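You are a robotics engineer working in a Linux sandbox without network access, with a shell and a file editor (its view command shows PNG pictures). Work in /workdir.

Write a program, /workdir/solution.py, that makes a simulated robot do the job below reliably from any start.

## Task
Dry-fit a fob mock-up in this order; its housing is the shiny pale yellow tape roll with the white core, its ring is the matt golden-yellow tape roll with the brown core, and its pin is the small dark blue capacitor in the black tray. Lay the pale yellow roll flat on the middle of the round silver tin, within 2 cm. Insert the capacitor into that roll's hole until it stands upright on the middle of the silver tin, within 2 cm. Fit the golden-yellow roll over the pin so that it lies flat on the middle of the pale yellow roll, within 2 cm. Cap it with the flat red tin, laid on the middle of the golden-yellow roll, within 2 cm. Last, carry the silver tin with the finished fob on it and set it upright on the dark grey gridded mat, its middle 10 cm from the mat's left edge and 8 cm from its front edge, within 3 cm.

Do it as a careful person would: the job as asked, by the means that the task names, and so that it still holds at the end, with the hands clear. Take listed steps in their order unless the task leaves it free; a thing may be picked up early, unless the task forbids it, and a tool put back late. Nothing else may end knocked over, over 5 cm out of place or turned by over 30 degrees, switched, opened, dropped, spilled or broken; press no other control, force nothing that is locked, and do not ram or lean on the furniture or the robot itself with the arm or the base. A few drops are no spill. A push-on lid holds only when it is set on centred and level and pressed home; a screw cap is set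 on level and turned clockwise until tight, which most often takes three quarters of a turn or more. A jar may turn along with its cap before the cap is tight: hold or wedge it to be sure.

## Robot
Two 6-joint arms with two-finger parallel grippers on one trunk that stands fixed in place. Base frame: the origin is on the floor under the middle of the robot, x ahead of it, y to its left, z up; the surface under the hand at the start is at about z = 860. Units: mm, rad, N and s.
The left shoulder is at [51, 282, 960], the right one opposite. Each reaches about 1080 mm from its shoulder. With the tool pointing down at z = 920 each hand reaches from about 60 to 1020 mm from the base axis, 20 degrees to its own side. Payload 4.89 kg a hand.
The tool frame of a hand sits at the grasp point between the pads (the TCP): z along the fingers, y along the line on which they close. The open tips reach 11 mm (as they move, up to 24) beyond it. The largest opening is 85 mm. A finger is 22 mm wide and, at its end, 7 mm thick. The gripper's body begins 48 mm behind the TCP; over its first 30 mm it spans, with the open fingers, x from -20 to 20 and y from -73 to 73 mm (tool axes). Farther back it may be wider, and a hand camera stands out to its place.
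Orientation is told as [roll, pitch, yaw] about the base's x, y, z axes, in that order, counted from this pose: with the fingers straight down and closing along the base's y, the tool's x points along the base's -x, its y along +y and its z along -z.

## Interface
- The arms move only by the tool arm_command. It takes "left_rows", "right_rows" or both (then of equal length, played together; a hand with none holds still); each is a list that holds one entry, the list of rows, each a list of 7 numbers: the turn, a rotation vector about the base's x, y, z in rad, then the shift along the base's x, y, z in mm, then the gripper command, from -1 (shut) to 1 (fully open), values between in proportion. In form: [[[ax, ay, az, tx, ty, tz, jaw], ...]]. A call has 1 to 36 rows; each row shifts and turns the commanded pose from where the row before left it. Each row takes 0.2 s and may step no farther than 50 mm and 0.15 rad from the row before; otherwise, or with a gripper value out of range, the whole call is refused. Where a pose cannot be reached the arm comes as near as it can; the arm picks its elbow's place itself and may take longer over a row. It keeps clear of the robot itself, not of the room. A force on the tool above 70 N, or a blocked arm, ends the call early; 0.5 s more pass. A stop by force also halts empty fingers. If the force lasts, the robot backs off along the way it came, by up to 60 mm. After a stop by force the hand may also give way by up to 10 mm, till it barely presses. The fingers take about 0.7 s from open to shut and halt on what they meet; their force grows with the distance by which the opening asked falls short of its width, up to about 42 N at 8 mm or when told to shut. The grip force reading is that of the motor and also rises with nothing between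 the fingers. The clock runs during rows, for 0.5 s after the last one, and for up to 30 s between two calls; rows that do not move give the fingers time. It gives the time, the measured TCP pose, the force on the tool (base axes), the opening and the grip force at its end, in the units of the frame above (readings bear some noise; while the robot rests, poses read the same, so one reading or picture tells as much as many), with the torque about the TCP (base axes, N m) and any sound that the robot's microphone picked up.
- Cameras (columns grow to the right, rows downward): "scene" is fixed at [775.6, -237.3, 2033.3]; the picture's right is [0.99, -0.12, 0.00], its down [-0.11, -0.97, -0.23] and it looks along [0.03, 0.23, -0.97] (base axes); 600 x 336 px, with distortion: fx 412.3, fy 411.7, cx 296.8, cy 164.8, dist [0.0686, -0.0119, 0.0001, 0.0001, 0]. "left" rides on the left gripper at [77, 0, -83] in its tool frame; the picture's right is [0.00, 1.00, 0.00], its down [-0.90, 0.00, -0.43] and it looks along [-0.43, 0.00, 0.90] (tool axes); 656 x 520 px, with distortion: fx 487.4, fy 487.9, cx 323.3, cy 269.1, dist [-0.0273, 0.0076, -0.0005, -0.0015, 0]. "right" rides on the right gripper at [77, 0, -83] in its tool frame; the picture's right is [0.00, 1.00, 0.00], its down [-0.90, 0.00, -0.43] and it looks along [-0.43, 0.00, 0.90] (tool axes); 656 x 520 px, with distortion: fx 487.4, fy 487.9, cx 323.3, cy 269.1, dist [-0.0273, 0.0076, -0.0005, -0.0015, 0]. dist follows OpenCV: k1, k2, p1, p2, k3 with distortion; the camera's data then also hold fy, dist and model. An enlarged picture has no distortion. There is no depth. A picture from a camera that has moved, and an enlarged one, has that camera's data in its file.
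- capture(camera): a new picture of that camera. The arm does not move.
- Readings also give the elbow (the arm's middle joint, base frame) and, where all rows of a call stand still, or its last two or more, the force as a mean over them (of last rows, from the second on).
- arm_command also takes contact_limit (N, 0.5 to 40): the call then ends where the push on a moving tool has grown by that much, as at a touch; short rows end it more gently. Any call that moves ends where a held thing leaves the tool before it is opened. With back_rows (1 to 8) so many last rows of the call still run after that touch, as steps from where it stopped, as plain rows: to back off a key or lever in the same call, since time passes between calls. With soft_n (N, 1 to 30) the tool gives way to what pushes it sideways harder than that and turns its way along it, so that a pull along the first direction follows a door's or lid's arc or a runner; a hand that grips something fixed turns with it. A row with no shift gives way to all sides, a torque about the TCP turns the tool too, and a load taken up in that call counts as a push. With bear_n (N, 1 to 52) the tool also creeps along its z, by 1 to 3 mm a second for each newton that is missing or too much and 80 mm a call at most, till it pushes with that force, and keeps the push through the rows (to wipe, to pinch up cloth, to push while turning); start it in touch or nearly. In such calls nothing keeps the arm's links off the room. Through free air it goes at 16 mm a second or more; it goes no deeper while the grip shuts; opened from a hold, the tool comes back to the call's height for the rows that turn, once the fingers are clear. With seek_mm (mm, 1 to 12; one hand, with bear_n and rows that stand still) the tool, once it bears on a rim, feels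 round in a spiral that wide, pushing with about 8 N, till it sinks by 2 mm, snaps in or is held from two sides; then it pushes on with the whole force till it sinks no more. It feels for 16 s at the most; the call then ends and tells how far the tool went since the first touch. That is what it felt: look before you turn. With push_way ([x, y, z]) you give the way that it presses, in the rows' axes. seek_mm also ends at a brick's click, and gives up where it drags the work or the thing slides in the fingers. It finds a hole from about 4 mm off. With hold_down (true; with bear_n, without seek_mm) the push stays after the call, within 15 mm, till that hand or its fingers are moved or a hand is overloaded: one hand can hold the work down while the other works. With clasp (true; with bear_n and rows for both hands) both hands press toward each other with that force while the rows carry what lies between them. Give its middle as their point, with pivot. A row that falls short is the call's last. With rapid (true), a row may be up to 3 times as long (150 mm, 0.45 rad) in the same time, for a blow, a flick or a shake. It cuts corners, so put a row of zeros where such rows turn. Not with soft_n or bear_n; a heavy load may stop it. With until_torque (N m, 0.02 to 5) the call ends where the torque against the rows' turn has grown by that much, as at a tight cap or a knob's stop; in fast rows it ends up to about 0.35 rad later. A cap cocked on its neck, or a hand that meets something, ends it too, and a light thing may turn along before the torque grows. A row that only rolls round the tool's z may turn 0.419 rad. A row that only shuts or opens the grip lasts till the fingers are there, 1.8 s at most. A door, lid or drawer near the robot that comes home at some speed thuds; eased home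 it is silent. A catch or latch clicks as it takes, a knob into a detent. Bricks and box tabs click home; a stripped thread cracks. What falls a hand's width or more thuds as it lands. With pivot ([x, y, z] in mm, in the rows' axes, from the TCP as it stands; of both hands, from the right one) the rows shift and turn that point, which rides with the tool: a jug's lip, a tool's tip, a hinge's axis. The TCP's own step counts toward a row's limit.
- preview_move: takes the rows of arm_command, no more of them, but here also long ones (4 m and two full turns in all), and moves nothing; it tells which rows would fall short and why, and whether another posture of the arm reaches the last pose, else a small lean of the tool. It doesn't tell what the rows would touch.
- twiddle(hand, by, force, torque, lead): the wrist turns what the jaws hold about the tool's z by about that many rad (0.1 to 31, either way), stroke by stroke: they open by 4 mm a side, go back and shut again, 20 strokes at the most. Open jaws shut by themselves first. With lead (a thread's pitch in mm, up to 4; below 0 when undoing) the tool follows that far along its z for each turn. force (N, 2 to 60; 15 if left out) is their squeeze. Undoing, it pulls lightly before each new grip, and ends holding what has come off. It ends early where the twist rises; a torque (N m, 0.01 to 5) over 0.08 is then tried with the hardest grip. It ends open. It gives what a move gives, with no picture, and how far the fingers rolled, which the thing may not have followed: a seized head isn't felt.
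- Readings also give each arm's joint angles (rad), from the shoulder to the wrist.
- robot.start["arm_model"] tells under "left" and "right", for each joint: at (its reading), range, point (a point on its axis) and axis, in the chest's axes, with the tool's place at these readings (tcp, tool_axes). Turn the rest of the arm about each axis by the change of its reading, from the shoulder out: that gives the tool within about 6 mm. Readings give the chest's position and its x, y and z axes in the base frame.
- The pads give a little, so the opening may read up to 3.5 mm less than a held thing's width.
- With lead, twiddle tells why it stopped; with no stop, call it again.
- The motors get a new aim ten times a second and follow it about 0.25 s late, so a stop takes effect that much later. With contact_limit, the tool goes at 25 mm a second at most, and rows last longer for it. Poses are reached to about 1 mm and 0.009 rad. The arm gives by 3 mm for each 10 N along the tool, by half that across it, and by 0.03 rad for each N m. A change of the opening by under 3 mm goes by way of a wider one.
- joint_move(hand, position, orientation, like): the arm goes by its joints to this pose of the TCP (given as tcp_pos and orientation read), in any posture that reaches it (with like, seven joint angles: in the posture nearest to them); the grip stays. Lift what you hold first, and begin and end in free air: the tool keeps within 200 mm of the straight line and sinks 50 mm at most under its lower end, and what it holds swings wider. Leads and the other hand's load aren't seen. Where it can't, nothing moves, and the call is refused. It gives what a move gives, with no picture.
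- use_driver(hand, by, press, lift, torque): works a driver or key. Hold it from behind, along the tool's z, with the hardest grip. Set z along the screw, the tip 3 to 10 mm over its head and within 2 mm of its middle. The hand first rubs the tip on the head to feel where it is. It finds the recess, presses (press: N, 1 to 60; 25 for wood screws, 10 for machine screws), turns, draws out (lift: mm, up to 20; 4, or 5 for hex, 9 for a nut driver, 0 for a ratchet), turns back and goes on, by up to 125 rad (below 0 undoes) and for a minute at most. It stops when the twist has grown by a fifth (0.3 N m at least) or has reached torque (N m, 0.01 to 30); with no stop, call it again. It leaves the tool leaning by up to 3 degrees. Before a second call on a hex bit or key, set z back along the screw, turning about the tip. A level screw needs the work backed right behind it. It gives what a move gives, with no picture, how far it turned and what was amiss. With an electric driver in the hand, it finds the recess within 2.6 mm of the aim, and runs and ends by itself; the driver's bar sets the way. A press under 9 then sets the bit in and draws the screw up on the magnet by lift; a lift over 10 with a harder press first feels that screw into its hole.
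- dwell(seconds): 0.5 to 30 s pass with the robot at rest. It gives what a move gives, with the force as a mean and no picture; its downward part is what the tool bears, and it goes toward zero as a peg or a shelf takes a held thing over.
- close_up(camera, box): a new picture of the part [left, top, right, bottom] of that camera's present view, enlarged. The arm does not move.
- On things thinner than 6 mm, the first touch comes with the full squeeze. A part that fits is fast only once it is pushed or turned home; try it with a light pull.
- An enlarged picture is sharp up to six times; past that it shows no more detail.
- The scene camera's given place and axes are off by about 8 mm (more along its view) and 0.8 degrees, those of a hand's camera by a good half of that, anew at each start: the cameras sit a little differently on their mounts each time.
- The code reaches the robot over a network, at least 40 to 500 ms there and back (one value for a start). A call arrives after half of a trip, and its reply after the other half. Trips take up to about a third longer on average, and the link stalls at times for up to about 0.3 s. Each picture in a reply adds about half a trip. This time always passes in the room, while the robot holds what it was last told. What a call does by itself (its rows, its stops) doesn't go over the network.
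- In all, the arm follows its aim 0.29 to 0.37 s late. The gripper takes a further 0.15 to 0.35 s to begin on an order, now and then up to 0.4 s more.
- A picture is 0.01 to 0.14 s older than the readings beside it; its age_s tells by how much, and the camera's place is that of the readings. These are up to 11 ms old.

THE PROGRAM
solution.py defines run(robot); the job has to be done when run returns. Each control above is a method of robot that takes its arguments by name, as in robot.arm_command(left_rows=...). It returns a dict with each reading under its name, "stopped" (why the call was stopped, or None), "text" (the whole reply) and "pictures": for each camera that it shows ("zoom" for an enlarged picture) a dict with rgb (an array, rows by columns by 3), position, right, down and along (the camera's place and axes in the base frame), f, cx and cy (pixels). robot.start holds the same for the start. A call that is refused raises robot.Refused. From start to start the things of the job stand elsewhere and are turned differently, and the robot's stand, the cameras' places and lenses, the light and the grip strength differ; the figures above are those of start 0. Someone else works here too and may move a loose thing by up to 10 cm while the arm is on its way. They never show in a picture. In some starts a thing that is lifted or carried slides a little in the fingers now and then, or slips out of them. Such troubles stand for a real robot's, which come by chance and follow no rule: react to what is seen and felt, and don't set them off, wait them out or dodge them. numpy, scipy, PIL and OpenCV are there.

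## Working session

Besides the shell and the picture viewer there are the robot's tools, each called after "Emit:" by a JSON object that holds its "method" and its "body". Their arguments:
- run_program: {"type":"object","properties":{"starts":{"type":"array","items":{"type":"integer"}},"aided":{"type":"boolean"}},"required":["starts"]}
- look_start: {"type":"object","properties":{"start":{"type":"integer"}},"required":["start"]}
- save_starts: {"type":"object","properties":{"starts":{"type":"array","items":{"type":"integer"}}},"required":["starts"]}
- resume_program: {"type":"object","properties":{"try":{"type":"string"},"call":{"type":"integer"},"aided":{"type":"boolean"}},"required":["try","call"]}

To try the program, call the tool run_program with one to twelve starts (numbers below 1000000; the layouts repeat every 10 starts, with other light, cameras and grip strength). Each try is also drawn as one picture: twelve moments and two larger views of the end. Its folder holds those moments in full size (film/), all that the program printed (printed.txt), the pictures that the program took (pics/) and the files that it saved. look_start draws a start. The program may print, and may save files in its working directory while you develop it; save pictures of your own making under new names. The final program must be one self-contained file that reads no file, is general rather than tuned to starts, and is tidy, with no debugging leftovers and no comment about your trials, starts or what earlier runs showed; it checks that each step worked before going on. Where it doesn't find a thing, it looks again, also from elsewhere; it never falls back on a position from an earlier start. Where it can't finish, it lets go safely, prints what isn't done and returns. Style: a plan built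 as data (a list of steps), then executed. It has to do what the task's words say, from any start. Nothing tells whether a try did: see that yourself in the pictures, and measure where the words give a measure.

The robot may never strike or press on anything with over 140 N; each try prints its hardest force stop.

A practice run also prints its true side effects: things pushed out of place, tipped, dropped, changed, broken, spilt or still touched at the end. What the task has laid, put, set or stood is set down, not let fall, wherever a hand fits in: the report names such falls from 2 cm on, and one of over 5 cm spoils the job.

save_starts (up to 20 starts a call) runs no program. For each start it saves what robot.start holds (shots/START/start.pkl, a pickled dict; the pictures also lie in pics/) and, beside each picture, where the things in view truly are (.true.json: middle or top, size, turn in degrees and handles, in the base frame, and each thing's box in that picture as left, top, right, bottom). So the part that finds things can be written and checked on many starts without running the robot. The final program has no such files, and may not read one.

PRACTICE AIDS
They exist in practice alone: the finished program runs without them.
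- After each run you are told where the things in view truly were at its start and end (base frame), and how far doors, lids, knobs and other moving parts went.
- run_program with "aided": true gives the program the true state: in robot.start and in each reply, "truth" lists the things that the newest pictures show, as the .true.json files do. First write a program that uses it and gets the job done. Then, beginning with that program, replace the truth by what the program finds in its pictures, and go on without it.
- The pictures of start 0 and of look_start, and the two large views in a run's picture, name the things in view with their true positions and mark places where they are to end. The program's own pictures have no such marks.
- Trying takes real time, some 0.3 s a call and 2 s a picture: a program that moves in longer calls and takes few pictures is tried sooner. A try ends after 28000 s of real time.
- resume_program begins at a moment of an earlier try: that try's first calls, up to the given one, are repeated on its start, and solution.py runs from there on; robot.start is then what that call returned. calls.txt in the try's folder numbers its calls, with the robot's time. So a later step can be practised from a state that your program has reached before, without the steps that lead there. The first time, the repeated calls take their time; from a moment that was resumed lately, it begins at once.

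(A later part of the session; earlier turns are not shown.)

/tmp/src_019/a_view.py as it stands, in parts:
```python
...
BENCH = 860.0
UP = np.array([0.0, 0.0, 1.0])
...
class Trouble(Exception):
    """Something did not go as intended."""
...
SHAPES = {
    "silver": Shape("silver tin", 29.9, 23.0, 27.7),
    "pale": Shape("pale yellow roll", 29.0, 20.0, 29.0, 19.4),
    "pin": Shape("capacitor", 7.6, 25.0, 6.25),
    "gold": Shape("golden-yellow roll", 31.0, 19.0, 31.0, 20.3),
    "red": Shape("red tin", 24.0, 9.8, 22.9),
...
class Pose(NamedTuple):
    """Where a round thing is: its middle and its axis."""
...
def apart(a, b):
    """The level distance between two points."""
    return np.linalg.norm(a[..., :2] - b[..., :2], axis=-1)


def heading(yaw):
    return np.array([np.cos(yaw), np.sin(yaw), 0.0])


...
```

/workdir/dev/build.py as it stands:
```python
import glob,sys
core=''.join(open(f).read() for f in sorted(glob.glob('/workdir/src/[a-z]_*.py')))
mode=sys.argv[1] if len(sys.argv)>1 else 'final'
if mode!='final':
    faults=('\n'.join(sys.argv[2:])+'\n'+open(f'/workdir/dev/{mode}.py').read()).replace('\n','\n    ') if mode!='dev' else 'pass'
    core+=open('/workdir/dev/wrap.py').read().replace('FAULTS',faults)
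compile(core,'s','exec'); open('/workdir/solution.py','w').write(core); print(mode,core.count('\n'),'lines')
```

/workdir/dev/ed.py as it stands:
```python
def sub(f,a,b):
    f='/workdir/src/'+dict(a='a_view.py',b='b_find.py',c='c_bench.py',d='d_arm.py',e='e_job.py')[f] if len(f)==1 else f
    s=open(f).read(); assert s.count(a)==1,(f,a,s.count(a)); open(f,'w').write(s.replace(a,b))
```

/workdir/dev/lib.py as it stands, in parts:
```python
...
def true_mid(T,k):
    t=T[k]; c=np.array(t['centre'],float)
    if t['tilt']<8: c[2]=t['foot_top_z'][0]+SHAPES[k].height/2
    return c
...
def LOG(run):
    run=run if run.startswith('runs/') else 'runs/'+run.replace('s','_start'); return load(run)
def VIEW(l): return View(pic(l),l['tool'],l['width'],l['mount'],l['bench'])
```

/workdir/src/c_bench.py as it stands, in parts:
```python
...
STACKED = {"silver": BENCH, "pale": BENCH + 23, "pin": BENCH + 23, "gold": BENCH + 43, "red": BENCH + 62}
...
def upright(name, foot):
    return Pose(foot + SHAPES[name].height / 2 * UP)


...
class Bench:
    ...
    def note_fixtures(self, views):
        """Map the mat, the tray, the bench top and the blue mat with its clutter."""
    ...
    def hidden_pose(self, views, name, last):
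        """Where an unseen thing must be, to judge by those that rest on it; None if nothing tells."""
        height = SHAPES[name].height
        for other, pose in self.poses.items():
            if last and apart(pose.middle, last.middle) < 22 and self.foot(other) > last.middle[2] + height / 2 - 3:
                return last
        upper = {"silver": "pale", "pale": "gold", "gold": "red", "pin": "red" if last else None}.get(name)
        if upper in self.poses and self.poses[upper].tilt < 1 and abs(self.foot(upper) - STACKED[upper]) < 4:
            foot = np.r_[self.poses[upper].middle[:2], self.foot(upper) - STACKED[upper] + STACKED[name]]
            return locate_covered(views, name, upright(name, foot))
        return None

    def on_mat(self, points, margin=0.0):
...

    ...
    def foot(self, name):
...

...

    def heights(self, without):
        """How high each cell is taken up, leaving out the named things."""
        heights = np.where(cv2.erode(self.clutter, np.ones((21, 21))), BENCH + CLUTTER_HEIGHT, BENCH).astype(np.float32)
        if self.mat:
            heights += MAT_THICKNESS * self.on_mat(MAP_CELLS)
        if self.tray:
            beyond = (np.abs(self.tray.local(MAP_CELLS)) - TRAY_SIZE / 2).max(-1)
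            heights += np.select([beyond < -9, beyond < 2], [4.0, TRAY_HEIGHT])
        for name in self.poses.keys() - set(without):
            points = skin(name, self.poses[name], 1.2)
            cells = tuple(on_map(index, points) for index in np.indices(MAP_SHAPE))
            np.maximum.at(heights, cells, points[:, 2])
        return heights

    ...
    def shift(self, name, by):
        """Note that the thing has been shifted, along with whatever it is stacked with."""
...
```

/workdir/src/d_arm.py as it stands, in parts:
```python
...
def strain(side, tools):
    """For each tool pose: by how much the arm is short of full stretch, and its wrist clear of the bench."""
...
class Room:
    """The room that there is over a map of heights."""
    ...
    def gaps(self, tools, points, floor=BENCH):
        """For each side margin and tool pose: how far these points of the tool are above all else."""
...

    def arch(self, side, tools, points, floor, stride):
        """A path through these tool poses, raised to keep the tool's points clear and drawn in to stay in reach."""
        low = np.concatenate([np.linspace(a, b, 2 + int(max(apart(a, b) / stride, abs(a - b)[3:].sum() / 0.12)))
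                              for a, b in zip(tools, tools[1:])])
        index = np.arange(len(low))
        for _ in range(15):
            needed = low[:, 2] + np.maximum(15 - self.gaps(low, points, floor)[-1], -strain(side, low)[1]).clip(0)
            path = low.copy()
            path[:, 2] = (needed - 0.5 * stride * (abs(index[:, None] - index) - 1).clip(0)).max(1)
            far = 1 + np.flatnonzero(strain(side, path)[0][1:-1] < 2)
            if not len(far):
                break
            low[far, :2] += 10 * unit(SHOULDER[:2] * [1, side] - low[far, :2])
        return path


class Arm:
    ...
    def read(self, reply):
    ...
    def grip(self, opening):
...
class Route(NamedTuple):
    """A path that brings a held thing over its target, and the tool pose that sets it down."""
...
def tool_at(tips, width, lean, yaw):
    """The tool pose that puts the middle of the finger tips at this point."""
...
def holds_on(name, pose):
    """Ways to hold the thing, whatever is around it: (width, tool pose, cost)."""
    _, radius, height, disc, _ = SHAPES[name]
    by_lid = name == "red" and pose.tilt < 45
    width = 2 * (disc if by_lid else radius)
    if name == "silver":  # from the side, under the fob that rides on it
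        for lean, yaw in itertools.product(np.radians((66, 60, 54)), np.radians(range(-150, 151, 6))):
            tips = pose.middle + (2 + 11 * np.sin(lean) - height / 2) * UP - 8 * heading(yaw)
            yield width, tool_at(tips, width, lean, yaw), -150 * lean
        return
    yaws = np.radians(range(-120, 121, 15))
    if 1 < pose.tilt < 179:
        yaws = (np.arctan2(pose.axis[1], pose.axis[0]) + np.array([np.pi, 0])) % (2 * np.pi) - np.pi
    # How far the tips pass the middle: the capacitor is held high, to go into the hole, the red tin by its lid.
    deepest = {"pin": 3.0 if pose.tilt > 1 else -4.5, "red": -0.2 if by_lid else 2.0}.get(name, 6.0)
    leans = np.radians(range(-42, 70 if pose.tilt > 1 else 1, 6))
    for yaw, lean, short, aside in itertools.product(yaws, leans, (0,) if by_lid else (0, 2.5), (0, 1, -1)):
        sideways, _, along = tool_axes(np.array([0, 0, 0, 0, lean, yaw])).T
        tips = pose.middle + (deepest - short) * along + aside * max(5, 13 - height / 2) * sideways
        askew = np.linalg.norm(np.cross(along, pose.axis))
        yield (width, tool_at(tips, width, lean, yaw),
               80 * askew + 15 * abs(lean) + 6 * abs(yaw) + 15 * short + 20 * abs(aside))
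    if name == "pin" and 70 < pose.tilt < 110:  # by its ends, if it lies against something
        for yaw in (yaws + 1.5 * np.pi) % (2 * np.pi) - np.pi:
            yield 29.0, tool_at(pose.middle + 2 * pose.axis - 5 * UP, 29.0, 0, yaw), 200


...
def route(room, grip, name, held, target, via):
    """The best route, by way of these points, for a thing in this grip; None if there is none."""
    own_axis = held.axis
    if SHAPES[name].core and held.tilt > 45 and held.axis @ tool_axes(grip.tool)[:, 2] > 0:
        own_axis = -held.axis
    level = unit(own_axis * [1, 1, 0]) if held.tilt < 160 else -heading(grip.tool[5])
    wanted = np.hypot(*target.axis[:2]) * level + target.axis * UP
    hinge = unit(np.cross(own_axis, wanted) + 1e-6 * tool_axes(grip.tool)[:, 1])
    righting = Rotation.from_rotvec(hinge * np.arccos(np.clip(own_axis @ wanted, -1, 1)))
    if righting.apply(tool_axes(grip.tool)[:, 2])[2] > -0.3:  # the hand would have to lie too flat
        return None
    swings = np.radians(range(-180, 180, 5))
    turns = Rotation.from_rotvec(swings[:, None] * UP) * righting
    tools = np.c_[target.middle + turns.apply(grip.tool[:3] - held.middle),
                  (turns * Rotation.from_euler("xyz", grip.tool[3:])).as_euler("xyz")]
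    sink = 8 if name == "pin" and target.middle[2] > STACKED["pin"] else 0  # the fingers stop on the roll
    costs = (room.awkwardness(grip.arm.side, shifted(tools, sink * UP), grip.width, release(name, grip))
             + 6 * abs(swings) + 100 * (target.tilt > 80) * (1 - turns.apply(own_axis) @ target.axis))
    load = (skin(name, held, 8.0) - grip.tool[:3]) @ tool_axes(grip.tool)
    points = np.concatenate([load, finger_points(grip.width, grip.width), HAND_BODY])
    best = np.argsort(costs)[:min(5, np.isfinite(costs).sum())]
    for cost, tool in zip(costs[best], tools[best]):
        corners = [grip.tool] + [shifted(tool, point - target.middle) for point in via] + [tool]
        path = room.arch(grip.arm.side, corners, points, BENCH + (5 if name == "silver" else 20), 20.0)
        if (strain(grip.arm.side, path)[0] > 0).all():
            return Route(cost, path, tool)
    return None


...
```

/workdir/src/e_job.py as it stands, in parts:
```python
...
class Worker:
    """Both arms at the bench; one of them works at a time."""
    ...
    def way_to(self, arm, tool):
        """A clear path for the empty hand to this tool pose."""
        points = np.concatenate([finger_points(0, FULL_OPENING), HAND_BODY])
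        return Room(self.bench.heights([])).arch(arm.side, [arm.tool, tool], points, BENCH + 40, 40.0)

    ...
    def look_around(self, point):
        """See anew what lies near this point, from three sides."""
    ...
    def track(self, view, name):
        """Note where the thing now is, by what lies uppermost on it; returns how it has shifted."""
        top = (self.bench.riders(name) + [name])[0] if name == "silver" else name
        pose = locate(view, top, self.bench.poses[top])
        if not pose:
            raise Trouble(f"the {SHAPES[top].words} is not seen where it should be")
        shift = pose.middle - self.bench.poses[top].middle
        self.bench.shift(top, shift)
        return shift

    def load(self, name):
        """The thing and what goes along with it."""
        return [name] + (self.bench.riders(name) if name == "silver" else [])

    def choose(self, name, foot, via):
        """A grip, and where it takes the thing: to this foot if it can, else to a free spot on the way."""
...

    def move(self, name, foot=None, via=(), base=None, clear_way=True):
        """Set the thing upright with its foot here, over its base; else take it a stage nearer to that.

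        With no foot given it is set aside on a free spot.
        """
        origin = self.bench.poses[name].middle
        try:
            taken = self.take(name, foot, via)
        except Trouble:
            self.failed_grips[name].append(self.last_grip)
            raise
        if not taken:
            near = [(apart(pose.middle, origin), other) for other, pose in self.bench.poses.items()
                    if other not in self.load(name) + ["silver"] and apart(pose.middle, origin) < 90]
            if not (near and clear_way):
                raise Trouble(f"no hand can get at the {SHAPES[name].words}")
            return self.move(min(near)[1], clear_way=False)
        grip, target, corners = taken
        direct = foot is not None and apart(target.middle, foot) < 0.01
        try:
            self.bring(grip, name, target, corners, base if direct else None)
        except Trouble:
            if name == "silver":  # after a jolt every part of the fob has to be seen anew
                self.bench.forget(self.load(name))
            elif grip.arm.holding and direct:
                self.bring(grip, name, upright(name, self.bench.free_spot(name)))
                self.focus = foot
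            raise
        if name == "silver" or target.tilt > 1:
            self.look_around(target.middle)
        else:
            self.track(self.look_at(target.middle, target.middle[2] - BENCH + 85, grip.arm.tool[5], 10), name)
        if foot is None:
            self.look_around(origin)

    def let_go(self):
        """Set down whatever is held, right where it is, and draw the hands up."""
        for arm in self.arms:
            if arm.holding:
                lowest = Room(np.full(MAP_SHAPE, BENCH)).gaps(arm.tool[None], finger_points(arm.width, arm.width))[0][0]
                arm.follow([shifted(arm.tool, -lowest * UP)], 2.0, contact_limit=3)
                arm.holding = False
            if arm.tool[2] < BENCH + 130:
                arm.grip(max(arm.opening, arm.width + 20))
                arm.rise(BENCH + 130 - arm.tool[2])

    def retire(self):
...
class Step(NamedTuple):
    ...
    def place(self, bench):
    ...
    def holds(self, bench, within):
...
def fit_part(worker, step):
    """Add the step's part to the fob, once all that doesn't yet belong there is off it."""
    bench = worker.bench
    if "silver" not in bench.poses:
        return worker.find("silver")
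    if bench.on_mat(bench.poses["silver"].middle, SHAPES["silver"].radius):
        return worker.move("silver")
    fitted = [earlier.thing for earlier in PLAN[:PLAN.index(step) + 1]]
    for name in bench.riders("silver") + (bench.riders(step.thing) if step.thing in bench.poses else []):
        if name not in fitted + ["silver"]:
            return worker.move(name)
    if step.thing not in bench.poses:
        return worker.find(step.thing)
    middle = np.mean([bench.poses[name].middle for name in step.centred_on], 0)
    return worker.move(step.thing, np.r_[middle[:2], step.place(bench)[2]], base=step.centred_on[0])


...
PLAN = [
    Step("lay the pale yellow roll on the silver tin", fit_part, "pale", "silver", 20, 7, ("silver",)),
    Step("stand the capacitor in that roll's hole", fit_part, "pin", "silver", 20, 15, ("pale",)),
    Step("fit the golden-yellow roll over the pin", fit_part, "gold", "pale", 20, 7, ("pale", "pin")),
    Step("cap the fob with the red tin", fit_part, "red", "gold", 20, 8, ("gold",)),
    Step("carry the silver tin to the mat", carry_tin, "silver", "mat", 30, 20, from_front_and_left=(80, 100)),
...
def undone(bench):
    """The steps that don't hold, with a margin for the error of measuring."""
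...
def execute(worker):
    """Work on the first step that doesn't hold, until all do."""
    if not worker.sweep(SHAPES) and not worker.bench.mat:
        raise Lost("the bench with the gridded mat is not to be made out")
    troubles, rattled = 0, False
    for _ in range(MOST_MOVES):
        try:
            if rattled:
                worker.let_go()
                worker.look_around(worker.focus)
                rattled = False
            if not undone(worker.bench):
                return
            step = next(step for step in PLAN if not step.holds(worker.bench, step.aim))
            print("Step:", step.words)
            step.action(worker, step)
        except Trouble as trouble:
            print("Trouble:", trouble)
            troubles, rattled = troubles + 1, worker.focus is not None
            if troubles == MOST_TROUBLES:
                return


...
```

Emit:
{"method": "run_program", "body": {"starts": [44,45,46,49], "aided": true}}

```text
start 44: the program ran to its end; ended at 478 s after 287 calls; force stops 0; side effects: none; picture: runs/022_start44/film.png
truly, at the start (base frame, mm): heat tape roll middle [732.0, -265.0, 870.0], turned 156.0 degrees; alcohol pad tin middle [724.0, 29.0, 871.0], turned 129.0 degrees; capacitor middle [720.0, 230.0, 879.0], turned -90.0 degrees; insulating tape middle [608.0, -140.0, 869.0], turned 16.0 degrees; flux tin middle [700.0, -340.0, 864.0], turned -90.0 degrees; gridded bench mat middle [1044.0, -137.0, 861.0], turned -90.0 degrees; flux tin lid middle [700.0, -340.0, 867.0], turned -90.0 degrees; antistatic tray middle [720.0, 230.0, 871.0], turned -90.0 degrees; fine screwdriver middle [821.0, -576.0, 865.0], turned 92.0 degrees; fine screwdriver middle [838.0, -580.0,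 865.0], turned 90.0 degrees; card adapter middle [942.0, -254.0, 909.0], turned -88.0 degrees; fine screwdriver middle [855.0, -584.0, 865.0], turned 88.0 degrees; card loader board middle [940.0, -263.0, 882.0], turned -88.0 degrees; disc hub middle [970.0, -253.0, 919.0], turned to -0.0 degrees (shut 0.0, open 360.0); green test board middle [935.0, -535.0, 865.0], turned -86.0 degrees; solder reel middle [892.0, -605.0, 873.0], turned -90.0 degrees
truly, at the end (base frame, mm): heat tape roll middle [900.0, 65.0, 895.0], turned -175.0 degrees; alcohol pad tin middle [899.0, 68.0, 873.0], turned 159.0 degrees; insulating tape middle [900.0, 61.0, 914.0], turned 44.0 degrees; flux tin middle [902.0, 61.0, 928.0], turned -63.0 degrees; gridded bench mat middle [1044.0, -137.0, 861.0], turned -90.0 degrees; cleaning cloth middle [668.0, 568.0, 861.0], its own corners [[582.0, 643.0, 861.0], [594.0, 486.0, 861.0], [750.0, 495.0, 861.0], [739.0, 652.0, 861.0]], 100% lying open; antistatic tray middle [720.0, 230.0, 871.0], turned -90.0 degrees
truly, parts that move: disc hub turns from 0 (shut) to 360 (open) degrees: -0 at the start, -0 to -0 on the way, -0 at the end; reset lever turns from 0 (shut) to 22 (open) degrees: -0 at the start, -0 to -0 on the way, -0 at the end; fan push switch slides from 0 (shut) to 3 (open) mm: -0 at the start, -0 to -0 on the way, -0 at the end; fan rotor turns from 0 (shut) to 360 (open) degrees: 0 at the start, 0 to 0 on the way, 0 at the end
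FAULT silver 0.97
Trouble: the silver tin or the fob on it has shifted in the fingers
All steps are done.

start 45: the program ran to its end; ended at 1357 s after 936 calls; force stops 0; side effects: flux tin tipped; insulating tape tipped; picture: runs/022_start45/film.png
truly, at the start (base frame, mm): heat tape roll middle [543.0, -35.0, 870.0], turned -180.0 degrees; alcohol pad tin middle [649.0, 109.0, 871.0], turned -119.0 degrees; capacitor middle [670.0, 330.0, 879.0], turned -90.0 degrees; insulating tape middle [645.0, -364.0, 869.0], turned 56.0 degrees; flux tin middle [650.0, -240.0, 864.0], turned -90.0 degrees; gridded bench mat middle [994.0, -37.0, 861.0], turned -90.0 degrees; antistatic tray middle [670.0, 330.0, 871.0], turned -90.0 degrees; flux tin lid middle [650.0, -240.0, 867.0], turned -90.0 degrees; supply lead plug middle [838.0, 300.0, 863.0], turned -90.0 degrees; four-port controller board middle [876.0, -24.0, 882.0], turned -90.0 degrees
truly, at the end (base frame, mm): heat tape roll middle [740.0, 155.0, 893.0], turned -103.0 degrees; alcohol pad tin middle [740.0, 155.0, 871.0], turned -90.0 degrees; capacitor middle [759.0, 123.0, 868.0], turned 128.0 degrees; insulating tape middle [847.0, 111.0, 882.0], turned 62.0 degrees; flux tin middle [857.0, 118.0, 868.0], turned -156.0 degrees; gridded bench mat middle [994.0, -37.0, 861.0], turned -90.0 degrees; antistatic tray middle [670.0, 330.0, 871.0], turned -90.0 degrees; cleaning cloth middle [619.0, 668.0, 861.0], its own corners [[532.0, 743.0, 861.0], [544.0, 586.0, 861.0], [700.0, 595.0, 861.0], [689.0, 752.0, 861.0]], 100% lying open; fine screwdriver middle [771.0, -476.0, 865.0], turned 92.0 degrees; fine screwdriver middle [788.0, -480.0, 865.0], turned 90.0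 degrees; antistatic brush middle [790.0, 520.0, 868.0], turned 0.0 degrees
truly, parts that move: disc hub turns from 0 (shut) to 360 (open) degrees: -0 at the start, -0 to -0 on the way, -0 at the end; fan rotor turns from 0 (shut) to 360 (open) degrees: 0 at the start, 0 to 0 on the way, 0 at the end; voltage dial turns from 0 (shut) to 240 (open) degrees: 0 at the start, 0 to 0 on the way, 0 at the end; reset lever turns from 0 (shut) to 22 (open) degrees: -0 at the start, -0 to -0 on the way, -0 at the end; fan push switch slides from 0 (shut) to 3 (open) mm: -0 at the start, -0 to -0 on the way, -0 at the end
Trouble: the golden-yellow roll has slipped out of the fingers
FAULT silver 0.62
Trouble: the silver tin or the fob on it has shifted in the fingers
Trouble: the silver tin has slipped out of the fingers
Trouble: the pale yellow roll has slipped out of the fingers
Trouble: the pale yellow roll has slipped out of the fingers
Not done: stand the capacitor in that roll's hole; fit the golden-yellow roll over the pin; cap the fob with t

start 46: the program ran to its end; ended at 381 s after 221 calls; force stops 0; side effects: none; picture: runs/022_start46/film.png
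truly, at the start (base frame, mm): heat tape roll middle [773.0, -190.0, 870.0], turned -74.0 degrees; alcohol pad tin middle [715.0, 77.0, 871.0], turned -136.0 degrees; capacitor middle [720.0, 280.0, 879.0], turned -90.0 degrees; insulating tape middle [584.0, -204.0, 869.0], turned -129.0 degrees; flux tin middle [700.0, -290.0, 864.0], turned -90.0 degrees; gridded bench mat middle [1044.0, -87.0, 861.0], turned -90.0 degrees; flux tin lid middle [700.0, -290.0, 867.0], turned -90.0 degrees; antistatic tray middle [720.0, 280.0, 871.0], turned -90.0 degrees; fine screwdriver middle [821.0, -526.0, 865.0], turned 92.0 degrees; fine screwdriver middle [838.0, -530.0, 865.0], turned 90.0 degrees; fine screwdriver middle [855.0, -534.0, 865.0], turned 88.0 degrees; card adapter middle [942.0, -204.0, 909.0], turned -88.0 degrees; card loader board middle [940.0, -213.0, 882.0], turned -88.0 degrees; green test board middle [935.0, -485.0, 865.0], turned -86.0 degrees; solder reel middle [892.0, -555.0, 873.0], turned -90.0 degrees; disc hub middle [970.0, -203.0, 919.0], turned to -0.0 degrees (shut 0.0, open 360.0)
truly, at the end (base frame, mm): heat tape roll middle [903.0, 113.0, 895.0], turned -32.0 degrees; alcohol pad tin middle [903.0, 112.0, 873.0], turned -97.0 degrees; insulating tape middle [901.0, 108.0, 914.0], turned -79.0 degrees; flux tin middle [898.0, 107.0, 928.0], turned -64.0 degrees; gridded bench mat middle [1044.0, -87.0, 861.0], turned -90.0 degrees; antistatic tray middle [720.0, 280.0, 871.0], turned -90.0 degrees; cleaning cloth middle [669.0, 618.0, 861.0], its own corners [[582.0, 693.0, 861.0], [594.0, 536.0, 861.0], [750.0, 545.0, 861.0], [739.0, 702.0, 861.0]], 100% lying open
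truly, parts that move: disc hub turns from 0 (shut) to 360 (open) degrees: -0 at the start, -0 to -0 on the way, -0 at the end; reset lever turns from 0 (shut) to 22 (open) degrees: -0 at the start, -0 to -0 on the way, -0 at the end; fan rotor turns from 0 (shut) to 360 (open) degrees: 0 at the start, 0 to 0 on the way, 0 at the end; voltage dial turns from 0 (shut) to 240 (open) degrees: 0 at the start, 0 to 0 on the way, 0 at the end; fan push switch slides from 0 (shut) to 3 (open) mm: -0 at the start, -0 to -0 on the way, -0 at the end
FAULT silver 0.12
Trouble: the silver tin or the fob on it has shifted in the fingers
All steps are done.

start 49: the program ran to its end; ended at 637 s after 434 calls; force stops 0; side effects: none; picture: runs/022_start49/film.png
truly, at the start (base frame, mm): heat tape roll middle [674.0, -194.0, 870.0], turned -107.0 degrees; alcohol pad tin middle [680.0, 31.0, 871.0], turned -6.0 degrees; capacitor middle [720.0, 230.0, 879.0], turned -90.0 degrees; insulating tape middle [580.0, -408.0, 869.0], turned 89.0 degrees; flux tin middle [700.0, -340.0, 864.0], turned -90.0 degrees; gridded bench mat middle [1044.0, -137.0, 861.0], turned -90.0 degrees; flux tin lid middle [700.0, -340.0, 867.0], turned -90.0 degrees; antistatic tray middle [720.0, 230.0, 871.0], turned -90.0 degrees; fine screwdriver middle [821.0, -576.0, 865.0], turned 92.0 degrees; fine screwdriver middle [838.0, -580.0, 865.0], turned 90.0 degrees; fine screwdriver middle [855.0, -584.0, 865.0], turned 88.0 degrees; card adapter middle [942.0, -254.0, 909.0], turned -88.0 degrees; card loader board middle [940.0, -263.0, 882.0], turned -88.0 degrees; green test board middle [935.0, -535.0, 865.0], turned -86.0 degrees; solder reel middle [892.0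, -605.0, 873.0], turned -90.0 degrees; disc hub middle [970.0, -253.0, 919.0], turned to -0.0 degrees (shut 0.0, open 360.0)
truly, at the end (base frame, mm): heat tape roll middle [900.0, 61.0, 895.0], turned 105.0 degrees; alcohol pad tin middle [901.0, 61.0, 873.0], turned -149.0 degrees; insulating tape middle [900.0, 62.0, 914.0], turned -29.0 degrees; flux tin middle [899.0, 62.0, 928.0], turned 134.0 degrees; gridded bench mat middle [1044.0, -137.0, 861.0], turned -90.0 degrees; antistatic tray middle [720.0, 230.0, 871.0], turned -90.0 degrees
truly, parts that move: disc hub turns from 0 (shut) to 360 (open) degrees: -0 at the start, -0 to -0 on the way, -0 at the end; reset lever turns from 0 (shut) to 22 (open) degrees: -0 at the start, -0 to -0 on the way, -0 at the end; fan rotor turns from 0 (shut) to 360 (open) degrees: 0 at the start, 0 to 0 on the way, 0 at the end; voltage dial turns from 0 (shut) to 240 (open) degrees: 0 at the start, 0 to 0 on the way, 0 at the end; output button slides from 0 (shut) to 2 (open) mm: -0 at the start, -0 to -0 on the way, -0 at the end; bench supply power switch turns from -12 (shut) to 12 (open) degrees: -12 at the start, -12 to -12 on the way, -12 at the end; fan push switch slides from 0 (shut) to 3 (open) mm: -0 at the start, -0 to -0 on the way, -0 at the end
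Trouble: the golden-yellow roll is not seen where it should be
FAULT silver 0.76
Trouble: the silver tin or the fob on it has shifted in the fingers
All steps are done.
```

```bash
cd /workdir && bash dev/story.sh 022s45 | cut -c1-170 | awk '/FAULT/{p=1} p' | head -36;  bash dev/story.sh 022s44 022s49 | cut -c1-130 | awk '/==/{p=0} /FAULT/{p=1} p'
```

```text
FAULT silver 0.62 @45
Trouble: the silver tin or the fob on it has shifted in the fingers @46
  seen@49 pin LOST (753, 161, 900, 2)
  silver right cost 5 [740 165 882 ] [ 0 54 150]  -> [654 140 871] t0 @49
Trouble: the silver tin has slipped out of the fingers @52
  seen@55 pale (772, 132, 886, 33) pin (759, 123, 868, 90) gold OFF [846, 111, 882, 0] true (847, 111, 882, 180) red LOST (857, 118, 868, 180)
  pale left cost 43 [774 130 898] [ 0 18 -34]  -> [739 155 893 ] t0 @55
  pin None @60
  pale left cost 0 [739 155 906] [0 0 0]  -> [646 140 870] t0 @60
  seen@68 pin (759, 123, 868, 90) gold OFF [847, 111, 882, 0] true (847, 111, 882, 180) red LOST (857, 118, 868, 180)
  pale left cost 1 [646 140 883] [0 0 0]  -> [739 155 893 ] t0 @68
  pin None @73
  pale left cost 0 [740 154 906] [0 0 0]  -> [646 140 870] t0 @73
  seen@81 pin (759, 123, 868, 90) gold OFF [847, 111, 882, 0] true (847, 111, 882, 180) red LOST (857, 118, 868, 180)
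  pale left cost 1 [645 137 883] [0 0 0]  -> [739 155 893 ] t0 @81
  pin None @87
  pale left cost 0 [739 154 906] [0 0 0]  -> [646 140 870] t0 @87
  seen@95 pin (759, 123, 868, 90) gold OFF [846, 111, 882, 0] true (847, 111, 882, 180) red LOST (857, 118, 868, 180)
  pale left cost 1 [646 141 883] [0 0 0]  -> [739 155 893 ] t0 @95
  pin None @100
  pale left cost 0 [737 155 906] [0 0 0]  -> [646 136 870] t0 @100
  seen@108 pin (759, 123, 868, 90) gold OFF [846, 111, 882, 0] true (847, 111, 882, 180) red LOST (857, 118, 868, 180)
  pale left cost 1 [645 137 883] [0 0 0]  -> [739 155 893 ] t0 @108
  pin None @113
  pale left cost 0 [738 154 906] [0 0 0]  -> [646 138 870] t0 @113
  seen@122 pin (759, 123, 868, 90) gold OFF [847, 111, 882, 0] true (847, 111, 882, 180) red LOST (857, 118, 868, 180)
  pale left cost 1 [646 137 883] [0 0 0]  -> [739 155 893 ] t0 @122
  pin None @127
  pale left cost 0 [739 155 906] [0 0 0]  -> [646 140 870] t0 @127
  seen@135 pin (759, 123, 868, 90) gold OFF [847, 111, 882, 0] true (847, 111, 882, 180) red LOST (857, 118, 868, 180)
  pale left cost 1 [647 139 883] [0 0 0]  -> [739 155 893 ] t0 @135
  pin None @141
  pale left cost 0 [738 154 906] [0 0 0]  -> [646 140 870] t0 @141
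  seen@149 pin (759, 123, 868, 90) gold OFF [847, 111, 881, 0] true (847, 111, 882, 180) red LOST (857, 118, 868, 180)
  pale left cost 1 [645 140 883] [0 0 0]  -> [739 155 893 ] t0 @149
  pin None @154
FAULT silver 0.97 @43
Trouble: the silver tin or the fob on it has shifted in the fingers @44
  seen@47 silver OFF [883, 55, 874, 0] true (883, 62, 873, 0) pin LOST (883, 60, 900, 0)
  silver left cost -157 [883 63 883 ] [ 0 60 90]  -> [720 82 871] t0 @47
  seen@62 silver OFF [721, 82, 872, 0] true (721, 88, 871, 0) pin LOST (720, 86, 898, 0)
  seen@65 silver OFF [721, 82, 872, 0] true (721, 88, 871, 0) pin LOST (720, 86, 898, 0)
  red left cost 1 [714 77 948] [0 0 0]  -> [628 56 864] t0 @65
  seen@73 silver OFF [721, 82, 872, 0] true (721, 88, 871, 0)
  red left cost 1 [628 56 886] [0 0 0]  -> [720 81 926] t0 @73
  silver left cost -152 [720 89 881 ] [ 0 60 90]  -> [900 62 873] t0 @79
  seen@97 silver OFF [900, 62, 874, 0] true (899, 68, 873, 0)
All steps are done. @97
FAULT silver 0.76 @65
Trouble: the silver tin or the fob on it has shifted in the fingers @66
  seen@69 pin LOST (768, 54, 898, 0)
  red left cost 0 [764 48 948] [0 0 0]  -> [678 30 864] t0 @69
  seen@77
  gold left cost 0 [774 47 924] [0 0 0]  -> [748 -44 869] t0 @77
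  seen@85
  pin None @85
  pale left cost 0 [774 51 906] [0 0 0]  -> [622 102 870] t0 @85
  seen@93
  pin left cost 0 [768 54 924] [0 0 0]  -> [654 -58 872] t0 @93
  seen@102
  pale left cost 2 [620 102 883] [0 0 0]  -> [769 60 893 ] t0 @102
  pin left cost 2 [652 -58 901] [0 0 0]  -> [769 61 895] t0 @107
  gold left cost 3 [749 -44 881] [ 0 0 15]  -> [769 60 912] t0 @112
  red left cost 1 [675 28 886] [0 0 0]  -> [770 61 926] t0 @117
  silver left cost -142 [773 68 881 ] [ 0 60 66]  -> [900 62 873] t0 @124
  seen@141
All steps are done. @141
```

```bash
cd /workdir && python3 - <<'EOF'
import glob,re
for f in sorted(glob.glob('runs/0[12][0-9]*/out.txt'),key=lambda f:(f[-9],f)):
    if int(f[5:8])<12: continue
    t=open(f).read().split('CHOOSE ')
    for s in t[1:]:
        if s.startswith('silver'):
            z=[(float(m[1]),m[2]) for m in re.finditer(r', ([\d.]+)\] \[.*? +(-?\d+)\.\] w 5[789]',s)]
            if z: print(f[5:-8],re.sub(r"\.\d?|[()',]| +(?= )",'',s.split('open')[0][7:]),'lift',round(max(z)[0]-z[0][0]),'end yaw',z[-1][1]); break
EOF
```

```text
016_start30 left cost -170 [715 34 879] [ 0 66 72]  lift 28 end yaw 87
018_start40 left cost -170 [716 33 879] [ 0 66 72]  lift 30 end yaw 86
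012_start23 left cost -171 [725 -6 879] [ 0 66 84]  lift 21 end yaw 86
016_start33 left cost -168 [729 -8 879] [ 0 66 60]  lift 28 end yaw 85
012_start24 left cost -172 [729 36 879] [ 0 66 60]  lift 22 end yaw 85
017_start34 left cost -162 [731 35 879] [ 0 66 48]  lift 29 end yaw 82
022_start44 left cost -163 [729 35 879] [ 0 66 48]  lift 30 end yaw 83
012_start25 left cost -171 [650 117 879] [ 0 66 84]  lift 22 end yaw 83
022_start45 left cost -170 [654 115 879] [ 0 66 48]  lift 28 end yaw 78
012_start26 left cost -172 [716 85 879] [ 0 66 60]  lift 22 end yaw 85
017_start36 left cost -168 [721 83 879] [ 0 66 48]  lift 29 end yaw 84
022_start46 left cost -168 [721 83 879] [ 0 66 48]  lift 29 end yaw 54
015_start27 left cost -161 [774 -97 879] [ 0 66 84]  lift 30 end yaw 94
018_start37 left cost -169 [775 -97 879] [ 0 66 78]  lift 20 end yaw 80
021_start37 left cost -169 [786 -71 879] [ 0 66 66]  lift 20 end yaw 66
015_start28 left cost -169 [649 -97 879] [ 0 66 72]  lift 28 end yaw 77
018_start38 left cost -169 [649 -93 879] [ 0 66 72]  lift 2 end yaw 77
015_start29 left cost -170 [675 20 879] [ 0 66 -120]  lift 29 end yaw 63
022_start49 left cost -170 [675 23 879] [ 0 66 -120]  lift 30 end yaw 76
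```

```bash
cd /workdir && python3 - <<'EOF'
exec(open('dev/ed.py').read())
sub('d','''    def arch(self, side, tools, points, floor, stride):''','''    def arch(self, side, tools, points, floor, clearance, stride):''')
sub('d','''            needed = low[:, 2] + np.maximum(15 - self.gaps(low, points, floor)[-1], -strain(side, low)[1]).clip(0)
            path = low.copy()
            path[:, 2] = (needed - ''','''            lift = np.maximum(clearance - self.gaps(low, points, floor)[-1], -strain(side, low)[1]).clip(0)
            path = low.copy()
            path[:, 2] = (low[:, 2] + lift - ''')
sub('d','''        path = room.arch(grip.arm.side, corners, points, BENCH + (5 if name == "silver" else 20), 20.0)
        if (strain(grip.arm.side, path)[0] > 0).all():
            return Route(cost, path, tool)
''','''        path = room.arch(grip.arm.side, corners, points, BENCH + floor, clearance, 20.0)
        if (strain(grip.arm.side, path)[0] > 0).all():
            return Route(cost + path[:, 2].max() - grip.tool[2], path, tool)
''')
sub('d','''    best = np.argsort(costs)[:min(5''','''    floor, clearance = (12, 8) if name == "silver" else (20, 15)  # the loose fob is carried low
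    best = np.argsort(costs)[:min(5''')
sub('d','''+ 6 * abs(swings) +''','''+ (15 if name == "silver" else 6) * abs(swings)
             +''')
sub('d','''        for yaw in (yaws + 1.5 * np.pi) % (2 * np.pi) - np.pi:
            yield 29.0, tool_at(pose.middle + 2 * pose.axis - 5 * UP, 29.0, 0, yaw), 200
''','''        for yaw, aside in itertools.product((yaws + 1.5 * np.pi) % (2 * np.pi) - np.pi, (0, 6, -6)):
            tips = pose.middle + 2 * pose.axis - 5 * UP + aside * heading(yaw)
            yield 29.0, tool_at(tips, 29.0, 0, yaw), 200 + 3 * abs(aside)
''')
sub('e','points, BENCH + 40, 40.0)','points, BENCH + 40, 15, 40.0)')
sub('c','''abs(self.foot(upper) - STACKED[upper]) < 4:''','''-4 < self.foot(upper) - STACKED[upper] < 6:''')
sub('e','''        if not taken:
            near = [(apart(pose.middle, origin), other) for other, pose in self.bench.poses.items()
                    if other not in self.load(name) + ["silver"] and apart(pose.middle, origin) < 90]
            if not (near and clear_way):
                raise Trouble(f"no hand can get at the {SHAPES[name].words}")
            return self.move(min(near)[1], clear_way=False)
''','''        if not taken:
            return False
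''')
sub('e','''    def move(self, name, foot=None, via=(), base=None, clear_way=True):
        """Set the thing upright with its foot here, over its base; else take it a stage nearer to that.

        With no foot given it is set aside on a free spot.
        """
''','''    def try_move(self, name, foot=None, via=(), base=None):
        """Set the thing upright with its foot here, over its base; else take it a stage nearer to that.

        With no foot given it is set aside on a free spot. Returns whether a hand could get at it.
        """
''')
sub('e','''        if foot is None:
            self.look_around(origin)
''','''        if foot is None:
            self.look_around(origin)
        return True

    def move(self, name, foot=None, via=(), base=None):
        """As try_move; a thing that is hemmed in is set aside instead, after those that are in the way."""
        if self.try_move(name, foot, via, base):
            return
        for other in self.bench.neighbours(name):
            if {name, other} <= self.bench.poses.keys() and self.try_move(other):
                if name not in self.bench.poses or self.try_move(name):
                    return
        raise Trouble(f"no hand can get at the {SHAPES[name].words}")
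''')
sub('c','''    def heights(self, without):''','''    def neighbours(self, name):
        """The things that are too near to this one for a finger to go between, the topmost first."""
        middle = self.poses[name].middle
        return sorted((other for other, pose in self.poses.items() if other != name
                       and apart(pose.middle, middle) < SHAPES[name].radius + SHAPES[other].radius + 30),
                      key=lambda other: -self.poses[other].middle[2])

    def heights(self, without):''')
sub('e','''    if bench.on_mat(bench.poses["silver"].middle, SHAPES["silver"].radius):
        return worker.move("silver")
''','')
EOF
cat > dev/t_choose.py <<'EOF'
exec(open('/workdir/dev/lib.py').read())
class R:
    start={f'{h}_{k}':v for h,s in (('left',1),('right',-1)) for k,v in (('tcp_pos',[430,400*s,1100]),('orientation',[0,0,0]),('gripper_width',85))}
    def preview_move(s,**k): return dict(text='')
def world(run):
    L=LOG(run); w=Worker(R()); w.bench.note_fixtures([VIEW(l) for l in L[:8]]); T=L[7]['truth']
    w.bench.poses={k:Pose(true_mid(T,k)) for k in SHAPES}; return w
def tell(w,name,foot,via=()):
    t=time.time(); c=w.choose(name,foot,via)
    if not c: return name+' None'
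    g=c[0]; r=route(Room(w.bench.heights(w.load(name))),g,name,w.bench.poses[name],c[1],c[2])
    return f'{name} {g.arm.name[0]} cost {g.cost:.0f}+{r.cost:.0f} open {g.opening:.0f} {np.degrees(g.tool[4:]).round()}->{np.degrees(r.rest[4:]).round()} lift {r.path[:,2].max()-g.tool[2]:.0f} {"direct" if foot is not None and apart(c[1].middle,foot)<1 else c[1].middle} {time.time()-t:.0f}s'
RUNS=['018s40','016s31','012s32','016s33','022s44','022s45','022s46','018s37','018s38','022s49']
if __name__=='__main__':
  for run in RUNS:
    w=world(run); b=w.bench; step=PLAN[-1]; place=step.place(b); keep=dict(b.poses)
    for k in SHAPES: b.poses[k]=upright(k,np.r_[keep['silver'].middle[:2],STACKED[k]])
    gate=upright('silver',place).middle-120*heading(b.mat.yaw)
    print(run,tell(w,'silver',place,[gate]))
    if run in('012s32','018s37'):
        for i,k in enumerate(('pale','pin','gold','red')):
            b.poses=dict(keep)
            for o in ('silver','pale','pin','gold')[:i+1]: b.poses[o]=upright(o,np.r_[place[:2],STACKED[o]+2])
            print('   at goal:',tell(w,k,np.r_[place[:2],STACKED[k]+2]))
EOF
python3 dev/t_choose.py
```

```text
018s40 silver l cost -167+25 open 85 [66. 72.]->[66. 87.] lift 21 direct 8s
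016s31 silver l cost -166+26 open 85 [66. 54.]->[66. 74.] lift 21 direct 9s
012s32 silver l cost -144+20 open 85 [60. 96.]->[60. 96.] lift 20 direct 2s
   at goal: pale l cost 55+49 open 83 [-18.   0.]->[-18. -10.] lift 40 direct 9s
   at goal: pin l cost 33+64 open 40 [-18.   0.]->[-18. -10.] lift 56 direct 4s
   at goal: gold l cost 66+77 open 85 [-24.   0.]->[-24.   0.] lift 77 direct 8s
   at goal: red l cost 81+79 open 71 [-30. -45.]->[-30. -45.] lift 79 direct 4s
016s33 silver l cost -165+28 open 85 [66. 60.]->[66. 85.] lift 21 direct 12s
022s44 silver l cost -159+30 open 85 [66. 48.]->[66. 83.] lift 21 direct 10s
022s45 silver l cost -168+29 open 85 [66. 48.]->[66. 78.] lift 21 direct 8s
022s46 silver l cost -165+30 open 85 [66. 48.]->[66. 83.] lift 21 direct 8s
018s37 silver l cost -166+27 open 85 [66. 78.]->[66. 93.] lift 21 direct 3s
   at goal: pale l cost 65+42 open 83 [-24. -15.]->[-24. -15.] lift 40 direct 9s
   at goal: pin l cost 64+59 open 40 [-24. -15.]->[-24. -15.] lift 56 direct 7s
   at goal: gold l cost 67+70 open 85 [-24. -15.]->[-24. -15.] lift 65 direct 8s
   at goal: red r cost 89+79 open 71 [-42.  15.]->[-42.  15.] lift 79 direct 3s
018s38 silver l cost -166+22 open 85 [66. 72.]->[66. 77.] lift 21 direct 2s
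022s49 silver l cost -144+20 open 85 [60. 90.]->[60. 90.] lift 20 direct 9s
```

```bash
cd /workdir && python3 - <<'EOF'
exec(open('dev/ed.py').read())
sub('e','''    """Work on the first step that doesn't hold, until all do."""''','''    """Work on the first step that doesn't hold, until all do and the last one was done last."""''')
sub('e','''    troubles, rattled = 0, False
''','''    troubles, rattled, latest = 0, False, None
''')
sub('e','''            if not undone(worker.bench):
                return
            step = next(step for step in PLAN if not step.holds(worker.bench, step.aim))
            print("Step:", step.words)
            step.action(worker, step)
''','''            if latest is PLAN[-1] and not undone(worker.bench):
                return
            step = next((step for step in PLAN if not step.holds(worker.bench, step.aim)), PLAN[-1])
            print("Step:", step.words)
            step.action(worker, step)
            latest = step
''')
sub('e','''        self.bench.shift(top, shift)
        return shift
''','''        self.bench.shift(top, shift)
        self.focus = pose.middle
        if name == "pin" and np.linalg.norm(shift) > 15:  # one view doesn't tell what it now stands on
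            raise Trouble("the capacitor has been moved")
        return shift
''')
EOF
python3 dev/build.py drop "VICTIMS=['silver']" "FRAC=(0.7,1.0)"
```

```text
drop 1477 lines
```

Emit:
{"method": "run_program", "body": {"starts": [47,52,55], "aided": true}}

```text
start 47: the program ran to its end; ended at 562 s after 273 calls; force stops 0; side effects: none; picture: runs/023_start47/film.png
truly, at the start (base frame, mm): heat tape roll middle [661.0, -10.0, 870.0], turned 63.0 degrees; alcohol pad tin middle [774.0, -107.0, 871.0], turned 55.0 degrees; capacitor middle [770.0, 230.0, 879.0], turned -90.0 degrees; insulating tape middle [628.0, -211.0, 869.0], turned -74.0 degrees; flux tin middle [750.0, -340.0, 864.0], turned -90.0 degrees; gridded bench mat middle [1094.0, -137.0, 861.0], turned -90.0 degrees; flux tin lid middle [750.0, -340.0, 867.0], turned -90.0 degrees; antistatic tray middle [770.0, 230.0, 871.0], turned -90.0 degrees; supply lead plug middle [938.0, 200.0, 863.0], turned -90.0 degrees
truly, at the end (base frame, mm): heat tape roll middle [950.0, 61.0, 895.0], turned 77.0 degrees; alcohol pad tin middle [951.0, 62.0, 873.0], turned 68.0 degrees; insulating tape middle [950.0, 61.0, 914.0], turned -76.0 degrees; flux tin middle [950.0, 60.0, 928.0], turned -79.0 degrees; gridded bench mat middle [1094.0, -137.0, 861.0], turned -90.0 degrees; cleaning cloth middle [718.0, 568.0, 861.0], its own corners [[632.0, 643.0, 861.0], [644.0, 486.0, 861.0], [800.0, 495.0, 861.0], [789.0, 652.0, 861.0]], 100% lying open; antistatic tray middle [770.0, 230.0, 871.0], turned -90.0 degrees
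truly, parts that move: disc hub turns from 0 (shut) to 360 (open) degrees: -0 at the start, -0 to -0 on the way, -0 at the end; fan rotor turns from 0 (shut) to 360 (open) degrees: 0 at the start, 0 to 0 on the way, 0 at the end; reset lever turns from 0 (shut) to 22 (open) degrees: -0 at the start, -0 to -0 on the way, -0 at the end; fan push switch slides from 0 (shut) to 3 (open) mm: -0 at the start, -0 to -0 on the way, -0 at the end
FAULT silver 0.94
Trouble: the silver tin or the fob on it has shifted in the fingers
All steps are done.

start 52: the program ran to its end; ended at 565 s after 309 calls; force stops 0; side effects: flux tin tipped; insulating tape tipped; heat tape tipped; heat tape doesn't lie flat; picture: runs/023_start52/film.png
truly, at the start (base frame, mm): heat tape roll middle [727.0, -10.0, 870.0], turned 179.0 degrees; alcohol pad tin middle [720.0, 83.0, 871.0], turned -140.0 degrees; capacitor middle [770.0, 280.0, 879.0], turned -90.0 degrees; insulating tape middle [707.0, -210.0, 869.0], turned -22.0 degrees; flux tin middle [750.0, -290.0, 864.0], turned -90.0 degrees; gridded bench mat middle [1094.0, -87.0, 861.0], turned -90.0 degrees; flux tin lid middle [750.0, -290.0, 867.0], turned -90.0 degrees; antistatic tray middle [770.0, 280.0, 871.0], turned -90.0 degrees
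truly, at the end (base frame, mm): heat tape roll middle [902.0, 111.0, 888.0], turned -162.0 degrees; alcohol pad tin middle [863.0, 113.0, 873.0], turned -136.0 degrees; insulating tape middle [930.0, 118.0, 890.0], turned -17.0 degrees; flux tin middle [959.0, 122.0, 881.0], turned -84.0 degrees; gridded bench mat middle [1094.0, -87.0, 861.0], turned -90.0 degrees; antistatic tray middle [770.0, 280.0, 871.0], turned -90.0 degrees
truly, parts that move: disc hub turns from 0 (shut) to 360 (open) degrees: -0 at the start, -0 to -0 on the way, -0 at the end; fan rotor turns from 0 (shut) to 360 (open) degrees: 0 at the start, 0 to 0 on the way, 0 at the end; reset lever turns from 0 (shut) to 22 (open) degrees: -0 at the start, -0 to -0 on the way, -0 at the end; fan push switch slides from 0 (shut) to 3 (open) mm: -0 at the start, -0 to -0 on the way, -0 at the end
 seen where it should be
Trouble: the red tin is not seen where it should be
Trouble: the red tin is not seen where it should be
Trouble: the red tin is not seen where it should be
Trouble: the red tin is not seen where it should be
Trouble: the red tin is not seen where it should be
Trouble: the red tin is not seen where it should be
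Trouble: the red tin is not seen where it should be
Not done: lay the pale yellow roll on the silver tin; stand the capacitor in that roll's hole; fit the golden-

start 55: the program ran to its end; ended at 585 s after 361 calls; force stops 0; side effects: none; picture: runs/023_start55/film.png
truly, at the start (base frame, mm): heat tape roll middle [543.0, -35.0, 870.0], turned -180.0 degrees; alcohol pad tin middle [649.0, 109.0, 871.0], turned -119.0 degrees; capacitor middle [670.0, 330.0, 879.0], turned -90.0 degrees; insulating tape middle [645.0, -364.0, 869.0], turned 56.0 degrees; flux tin middle [650.0, -240.0, 864.0], turned -90.0 degrees; gridded bench mat middle [994.0, -37.0, 861.0], turned -90.0 degrees; flux tin lid middle [650.0, -240.0, 867.0], turned -90.0 degrees; antistatic tray middle [670.0, 330.0, 871.0], turned -90.0 degrees; card loader board middle [890.0, -163.0, 882.0], turned -88.0 degrees; disc hub middle [920.0, -153.0, 919.0], turned to -0.0 degrees (shut 0.0, open 360.0); four-port controller board middle [876.0, -24.0, 882.0], turned -90.0 degrees; printed drive tray middle [930.0, -155.0, 897.0], turned -90.0 degrees; perforated steel shield middle [923.0, -140.0, 871.0], turned -90.0 degrees; reset lever middle [870.0, 28.0, 894.0], turned to -0.0 degrees (shut 0.0, open 22.0); fine screwdriver middle [771.0, -476.0, 865.0], turned 92.0 degrees; silicone soldering mat middle [914.0, -97.0, 864.0], turned -89.0 degrees
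truly, at the end (base frame, mm): heat tape roll middle [850.0, 162.0, 895.0], turned -148.0 degrees; alcohol pad tin middle [850.0, 163.0, 873.0], turned -87.0 degrees; insulating tape middle [852.0, 156.0, 914.0], turned 68.0 degrees; flux tin middle [851.0, 155.0, 928.0], turned -21.0 degrees; gridded bench mat middle [994.0, -37.0, 861.0], turned -90.0 degrees; antistatic tray middle [670.0, 330.0, 871.0], turned -90.0 degrees; cleaning cloth middle [619.0, 668.0, 861.0], its own corners [[532.0, 743.0, 861.0], [544.0, 586.0, 861.0], [700.0, 595.0, 861.0], [689.0, 752.0, 861.0]], 100% lying open; fine screwdriver middle [771.0, -476.0, 865.0], turned 92.0 degrees; fine screwdriver middle [788.0, -480.0, 865.0], turned 90.0 degrees; antistatic brush middle [790.0, 520.0, 868.0], turned 0.0 degrees
truly, parts that move: disc hub turns from 0 (shut) to 360 (open) degrees: -0 at the start, -0 to -0 on the way, -0 at the end; reset lever turns from 0 (shut) to 22 (open) degrees: -0 at the start, -0 to -0 on the way, -0 at the end; fan rotor turns from 0 (shut) to 360 (open) degrees: 0 at the start, 0 to 0 on the way, 0 at the end; voltage dial turns from 0 (shut) to 240 (open) degrees: 0 at the start, 0 to 0 on the way, 0 at the end; fan push switch slides from 0 (shut) to 3 (open) mm: -0 at the start, -0 to -0 on the way, -0 at the end
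Trouble: the red tin has slipped out of the fingers
FAULT silver 0.9
Trouble: the silver tin or the fob on it has shifted in the fingers
Trouble: the silver tin or the fob on it has shifted in the fingers
All steps are done.
```

```bash
cd /workdir && awk '/FAULT/{p=1} p{print} /Trouble/{if(p)exit}' runs/023_start52/out.txt | grep -v "truth \(lid\|pin\)" | cut -c1-120 | head -44; bash dev/story.sh 023s52 | cut -c1-190 | awk '/FAULT/{p=1} p' | head -8; bash dev/story.sh 023s55 023s47 | cut -c1-130 | awk '/==/{p=0} /FAULT/{p=1} p'
```

```text
FAULT silver 0.71
    119 182.4 l 8 [878.9, 122.6, 902.8] [ 0. 60. 96.] w 60.0 32.8 F [-0.6, -0.7, 4.3] 
        truth pale [879.0, 116.0, 895.0] 3
        truth silver [863.0, 113.0, 873.0] 3
        truth gold [880.0, 113.0, 915.0] 3
        truth red [870.0, 113.0, 928.0] 3
      look 41
       locate_held red (3,) [872.6 114.1 941.8] t0 e0.48 c0.60
    121 183.9 l 2 [893.6, 121.9, 903.4] [ 1. 60. 97.] w 60.0 32.8 F [-5.5, 1.9, 8.3] 
        truth pale [894.0, 116.0, 895.0] 1
        truth silver [864.0, 113.0, 873.0] 0
        truth gold [894.0, 113.0, 916.0] 3
        truth red [885.0, 112.0, 929.0] 3
      look 42
       locate_held red (3,) [887.5 113.5 938.5] t1 e0.47 c0.68
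Trouble: the silver tin or the fob on it has shifted in the fingers
FAULT silver 0.71 @40
Trouble: the silver tin or the fob on it has shifted in the fingers @42
  seen@45 pale (902, 111, 888, 40) pin LOST (908, 113, 886, 76) gold (930, 118, 890, 44) red (959, 122, 881, 43)
  pale None @45
  gold None @45
  red left cost 140 [958 122 905] [ 0 -24 0]  -> [676 136 884] t71 @45
Trouble: the red tin is not seen where it should be @47
  seen@50 pale (902, 111, 888, 40) pin LOST (908, 113, 886, 76) gold (930, 118, 890, 44) red (959, 122, 881, 43)
FAULT silver 0.9 @47
Trouble: the silver tin or the fob on it has shifted in the fingers @48
  seen@51 pin LOST (816, 161, 900, 0)
  red left cost 0 [814 162 950] [0 0 0]  -> [704 32 864] t0 @51
  seen@59 red LOST (704, 33, 864, 0)
  seen@62 pin LOST (816, 161, 900, 0)
  gold left cost 1 [815 161 926] [0 0 0]  -> [690 120 869] t0 @62
  seen@72
  gold left cost 3 [689 119 881] [ 0 0 -15]  -> [815 160 914] t0 @72
  red left cost 2 [704 33 886] [0 0 0]  -> [815 159 928] t0 @77
  silver left cost -171 [814 170 881] [ 0 66 96]  -> [850 162 873] t0 @85
Trouble: the silver tin or the fob on it has shifted in the fingers @88
  seen@91 pin LOST (818, 161, 900, 0)
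  red left cost 0 [818 137 950] [0 0 0]  -> [704 102 864] t0 @91
  seen@99
  red left cost 2 [703 101 886] [0 0 0]  -> [818 155 928] t0 @99
  silver left cost -171 [816 169 881] [ 0 66 96]  -> [850 162 873] t0 @105
  seen@113
All steps are done. @113
FAULT silver 0.94 @45
Trouble: the silver tin or the fob on it has shifted in the fingers @46
  seen@49 pin LOST (914, 62, 900, 0)
  red left cost 36 [911 64 949] [ 0 -18 -15]  -> [774 2 864] t0 @49
  seen@57 pin LOST (914, 62, 900, 0)
  gold left cost 55 [918 62 927] [ 0 -18 -15]  -> [722 78 869] t0 @57
  seen@65
  gold left cost 51 [724 77 882] [ 0 -18 0]  -> [915 62 914] t0 @65
  red left cost 32 [767 4 885] [ 0 -18 -15]  -> [915 62 928] t0 @70
  silver left cost -171 [915 71 881] [ 0 66 90]  -> [950 62 873] t0 @76
  seen@84
All steps are done. @84
```

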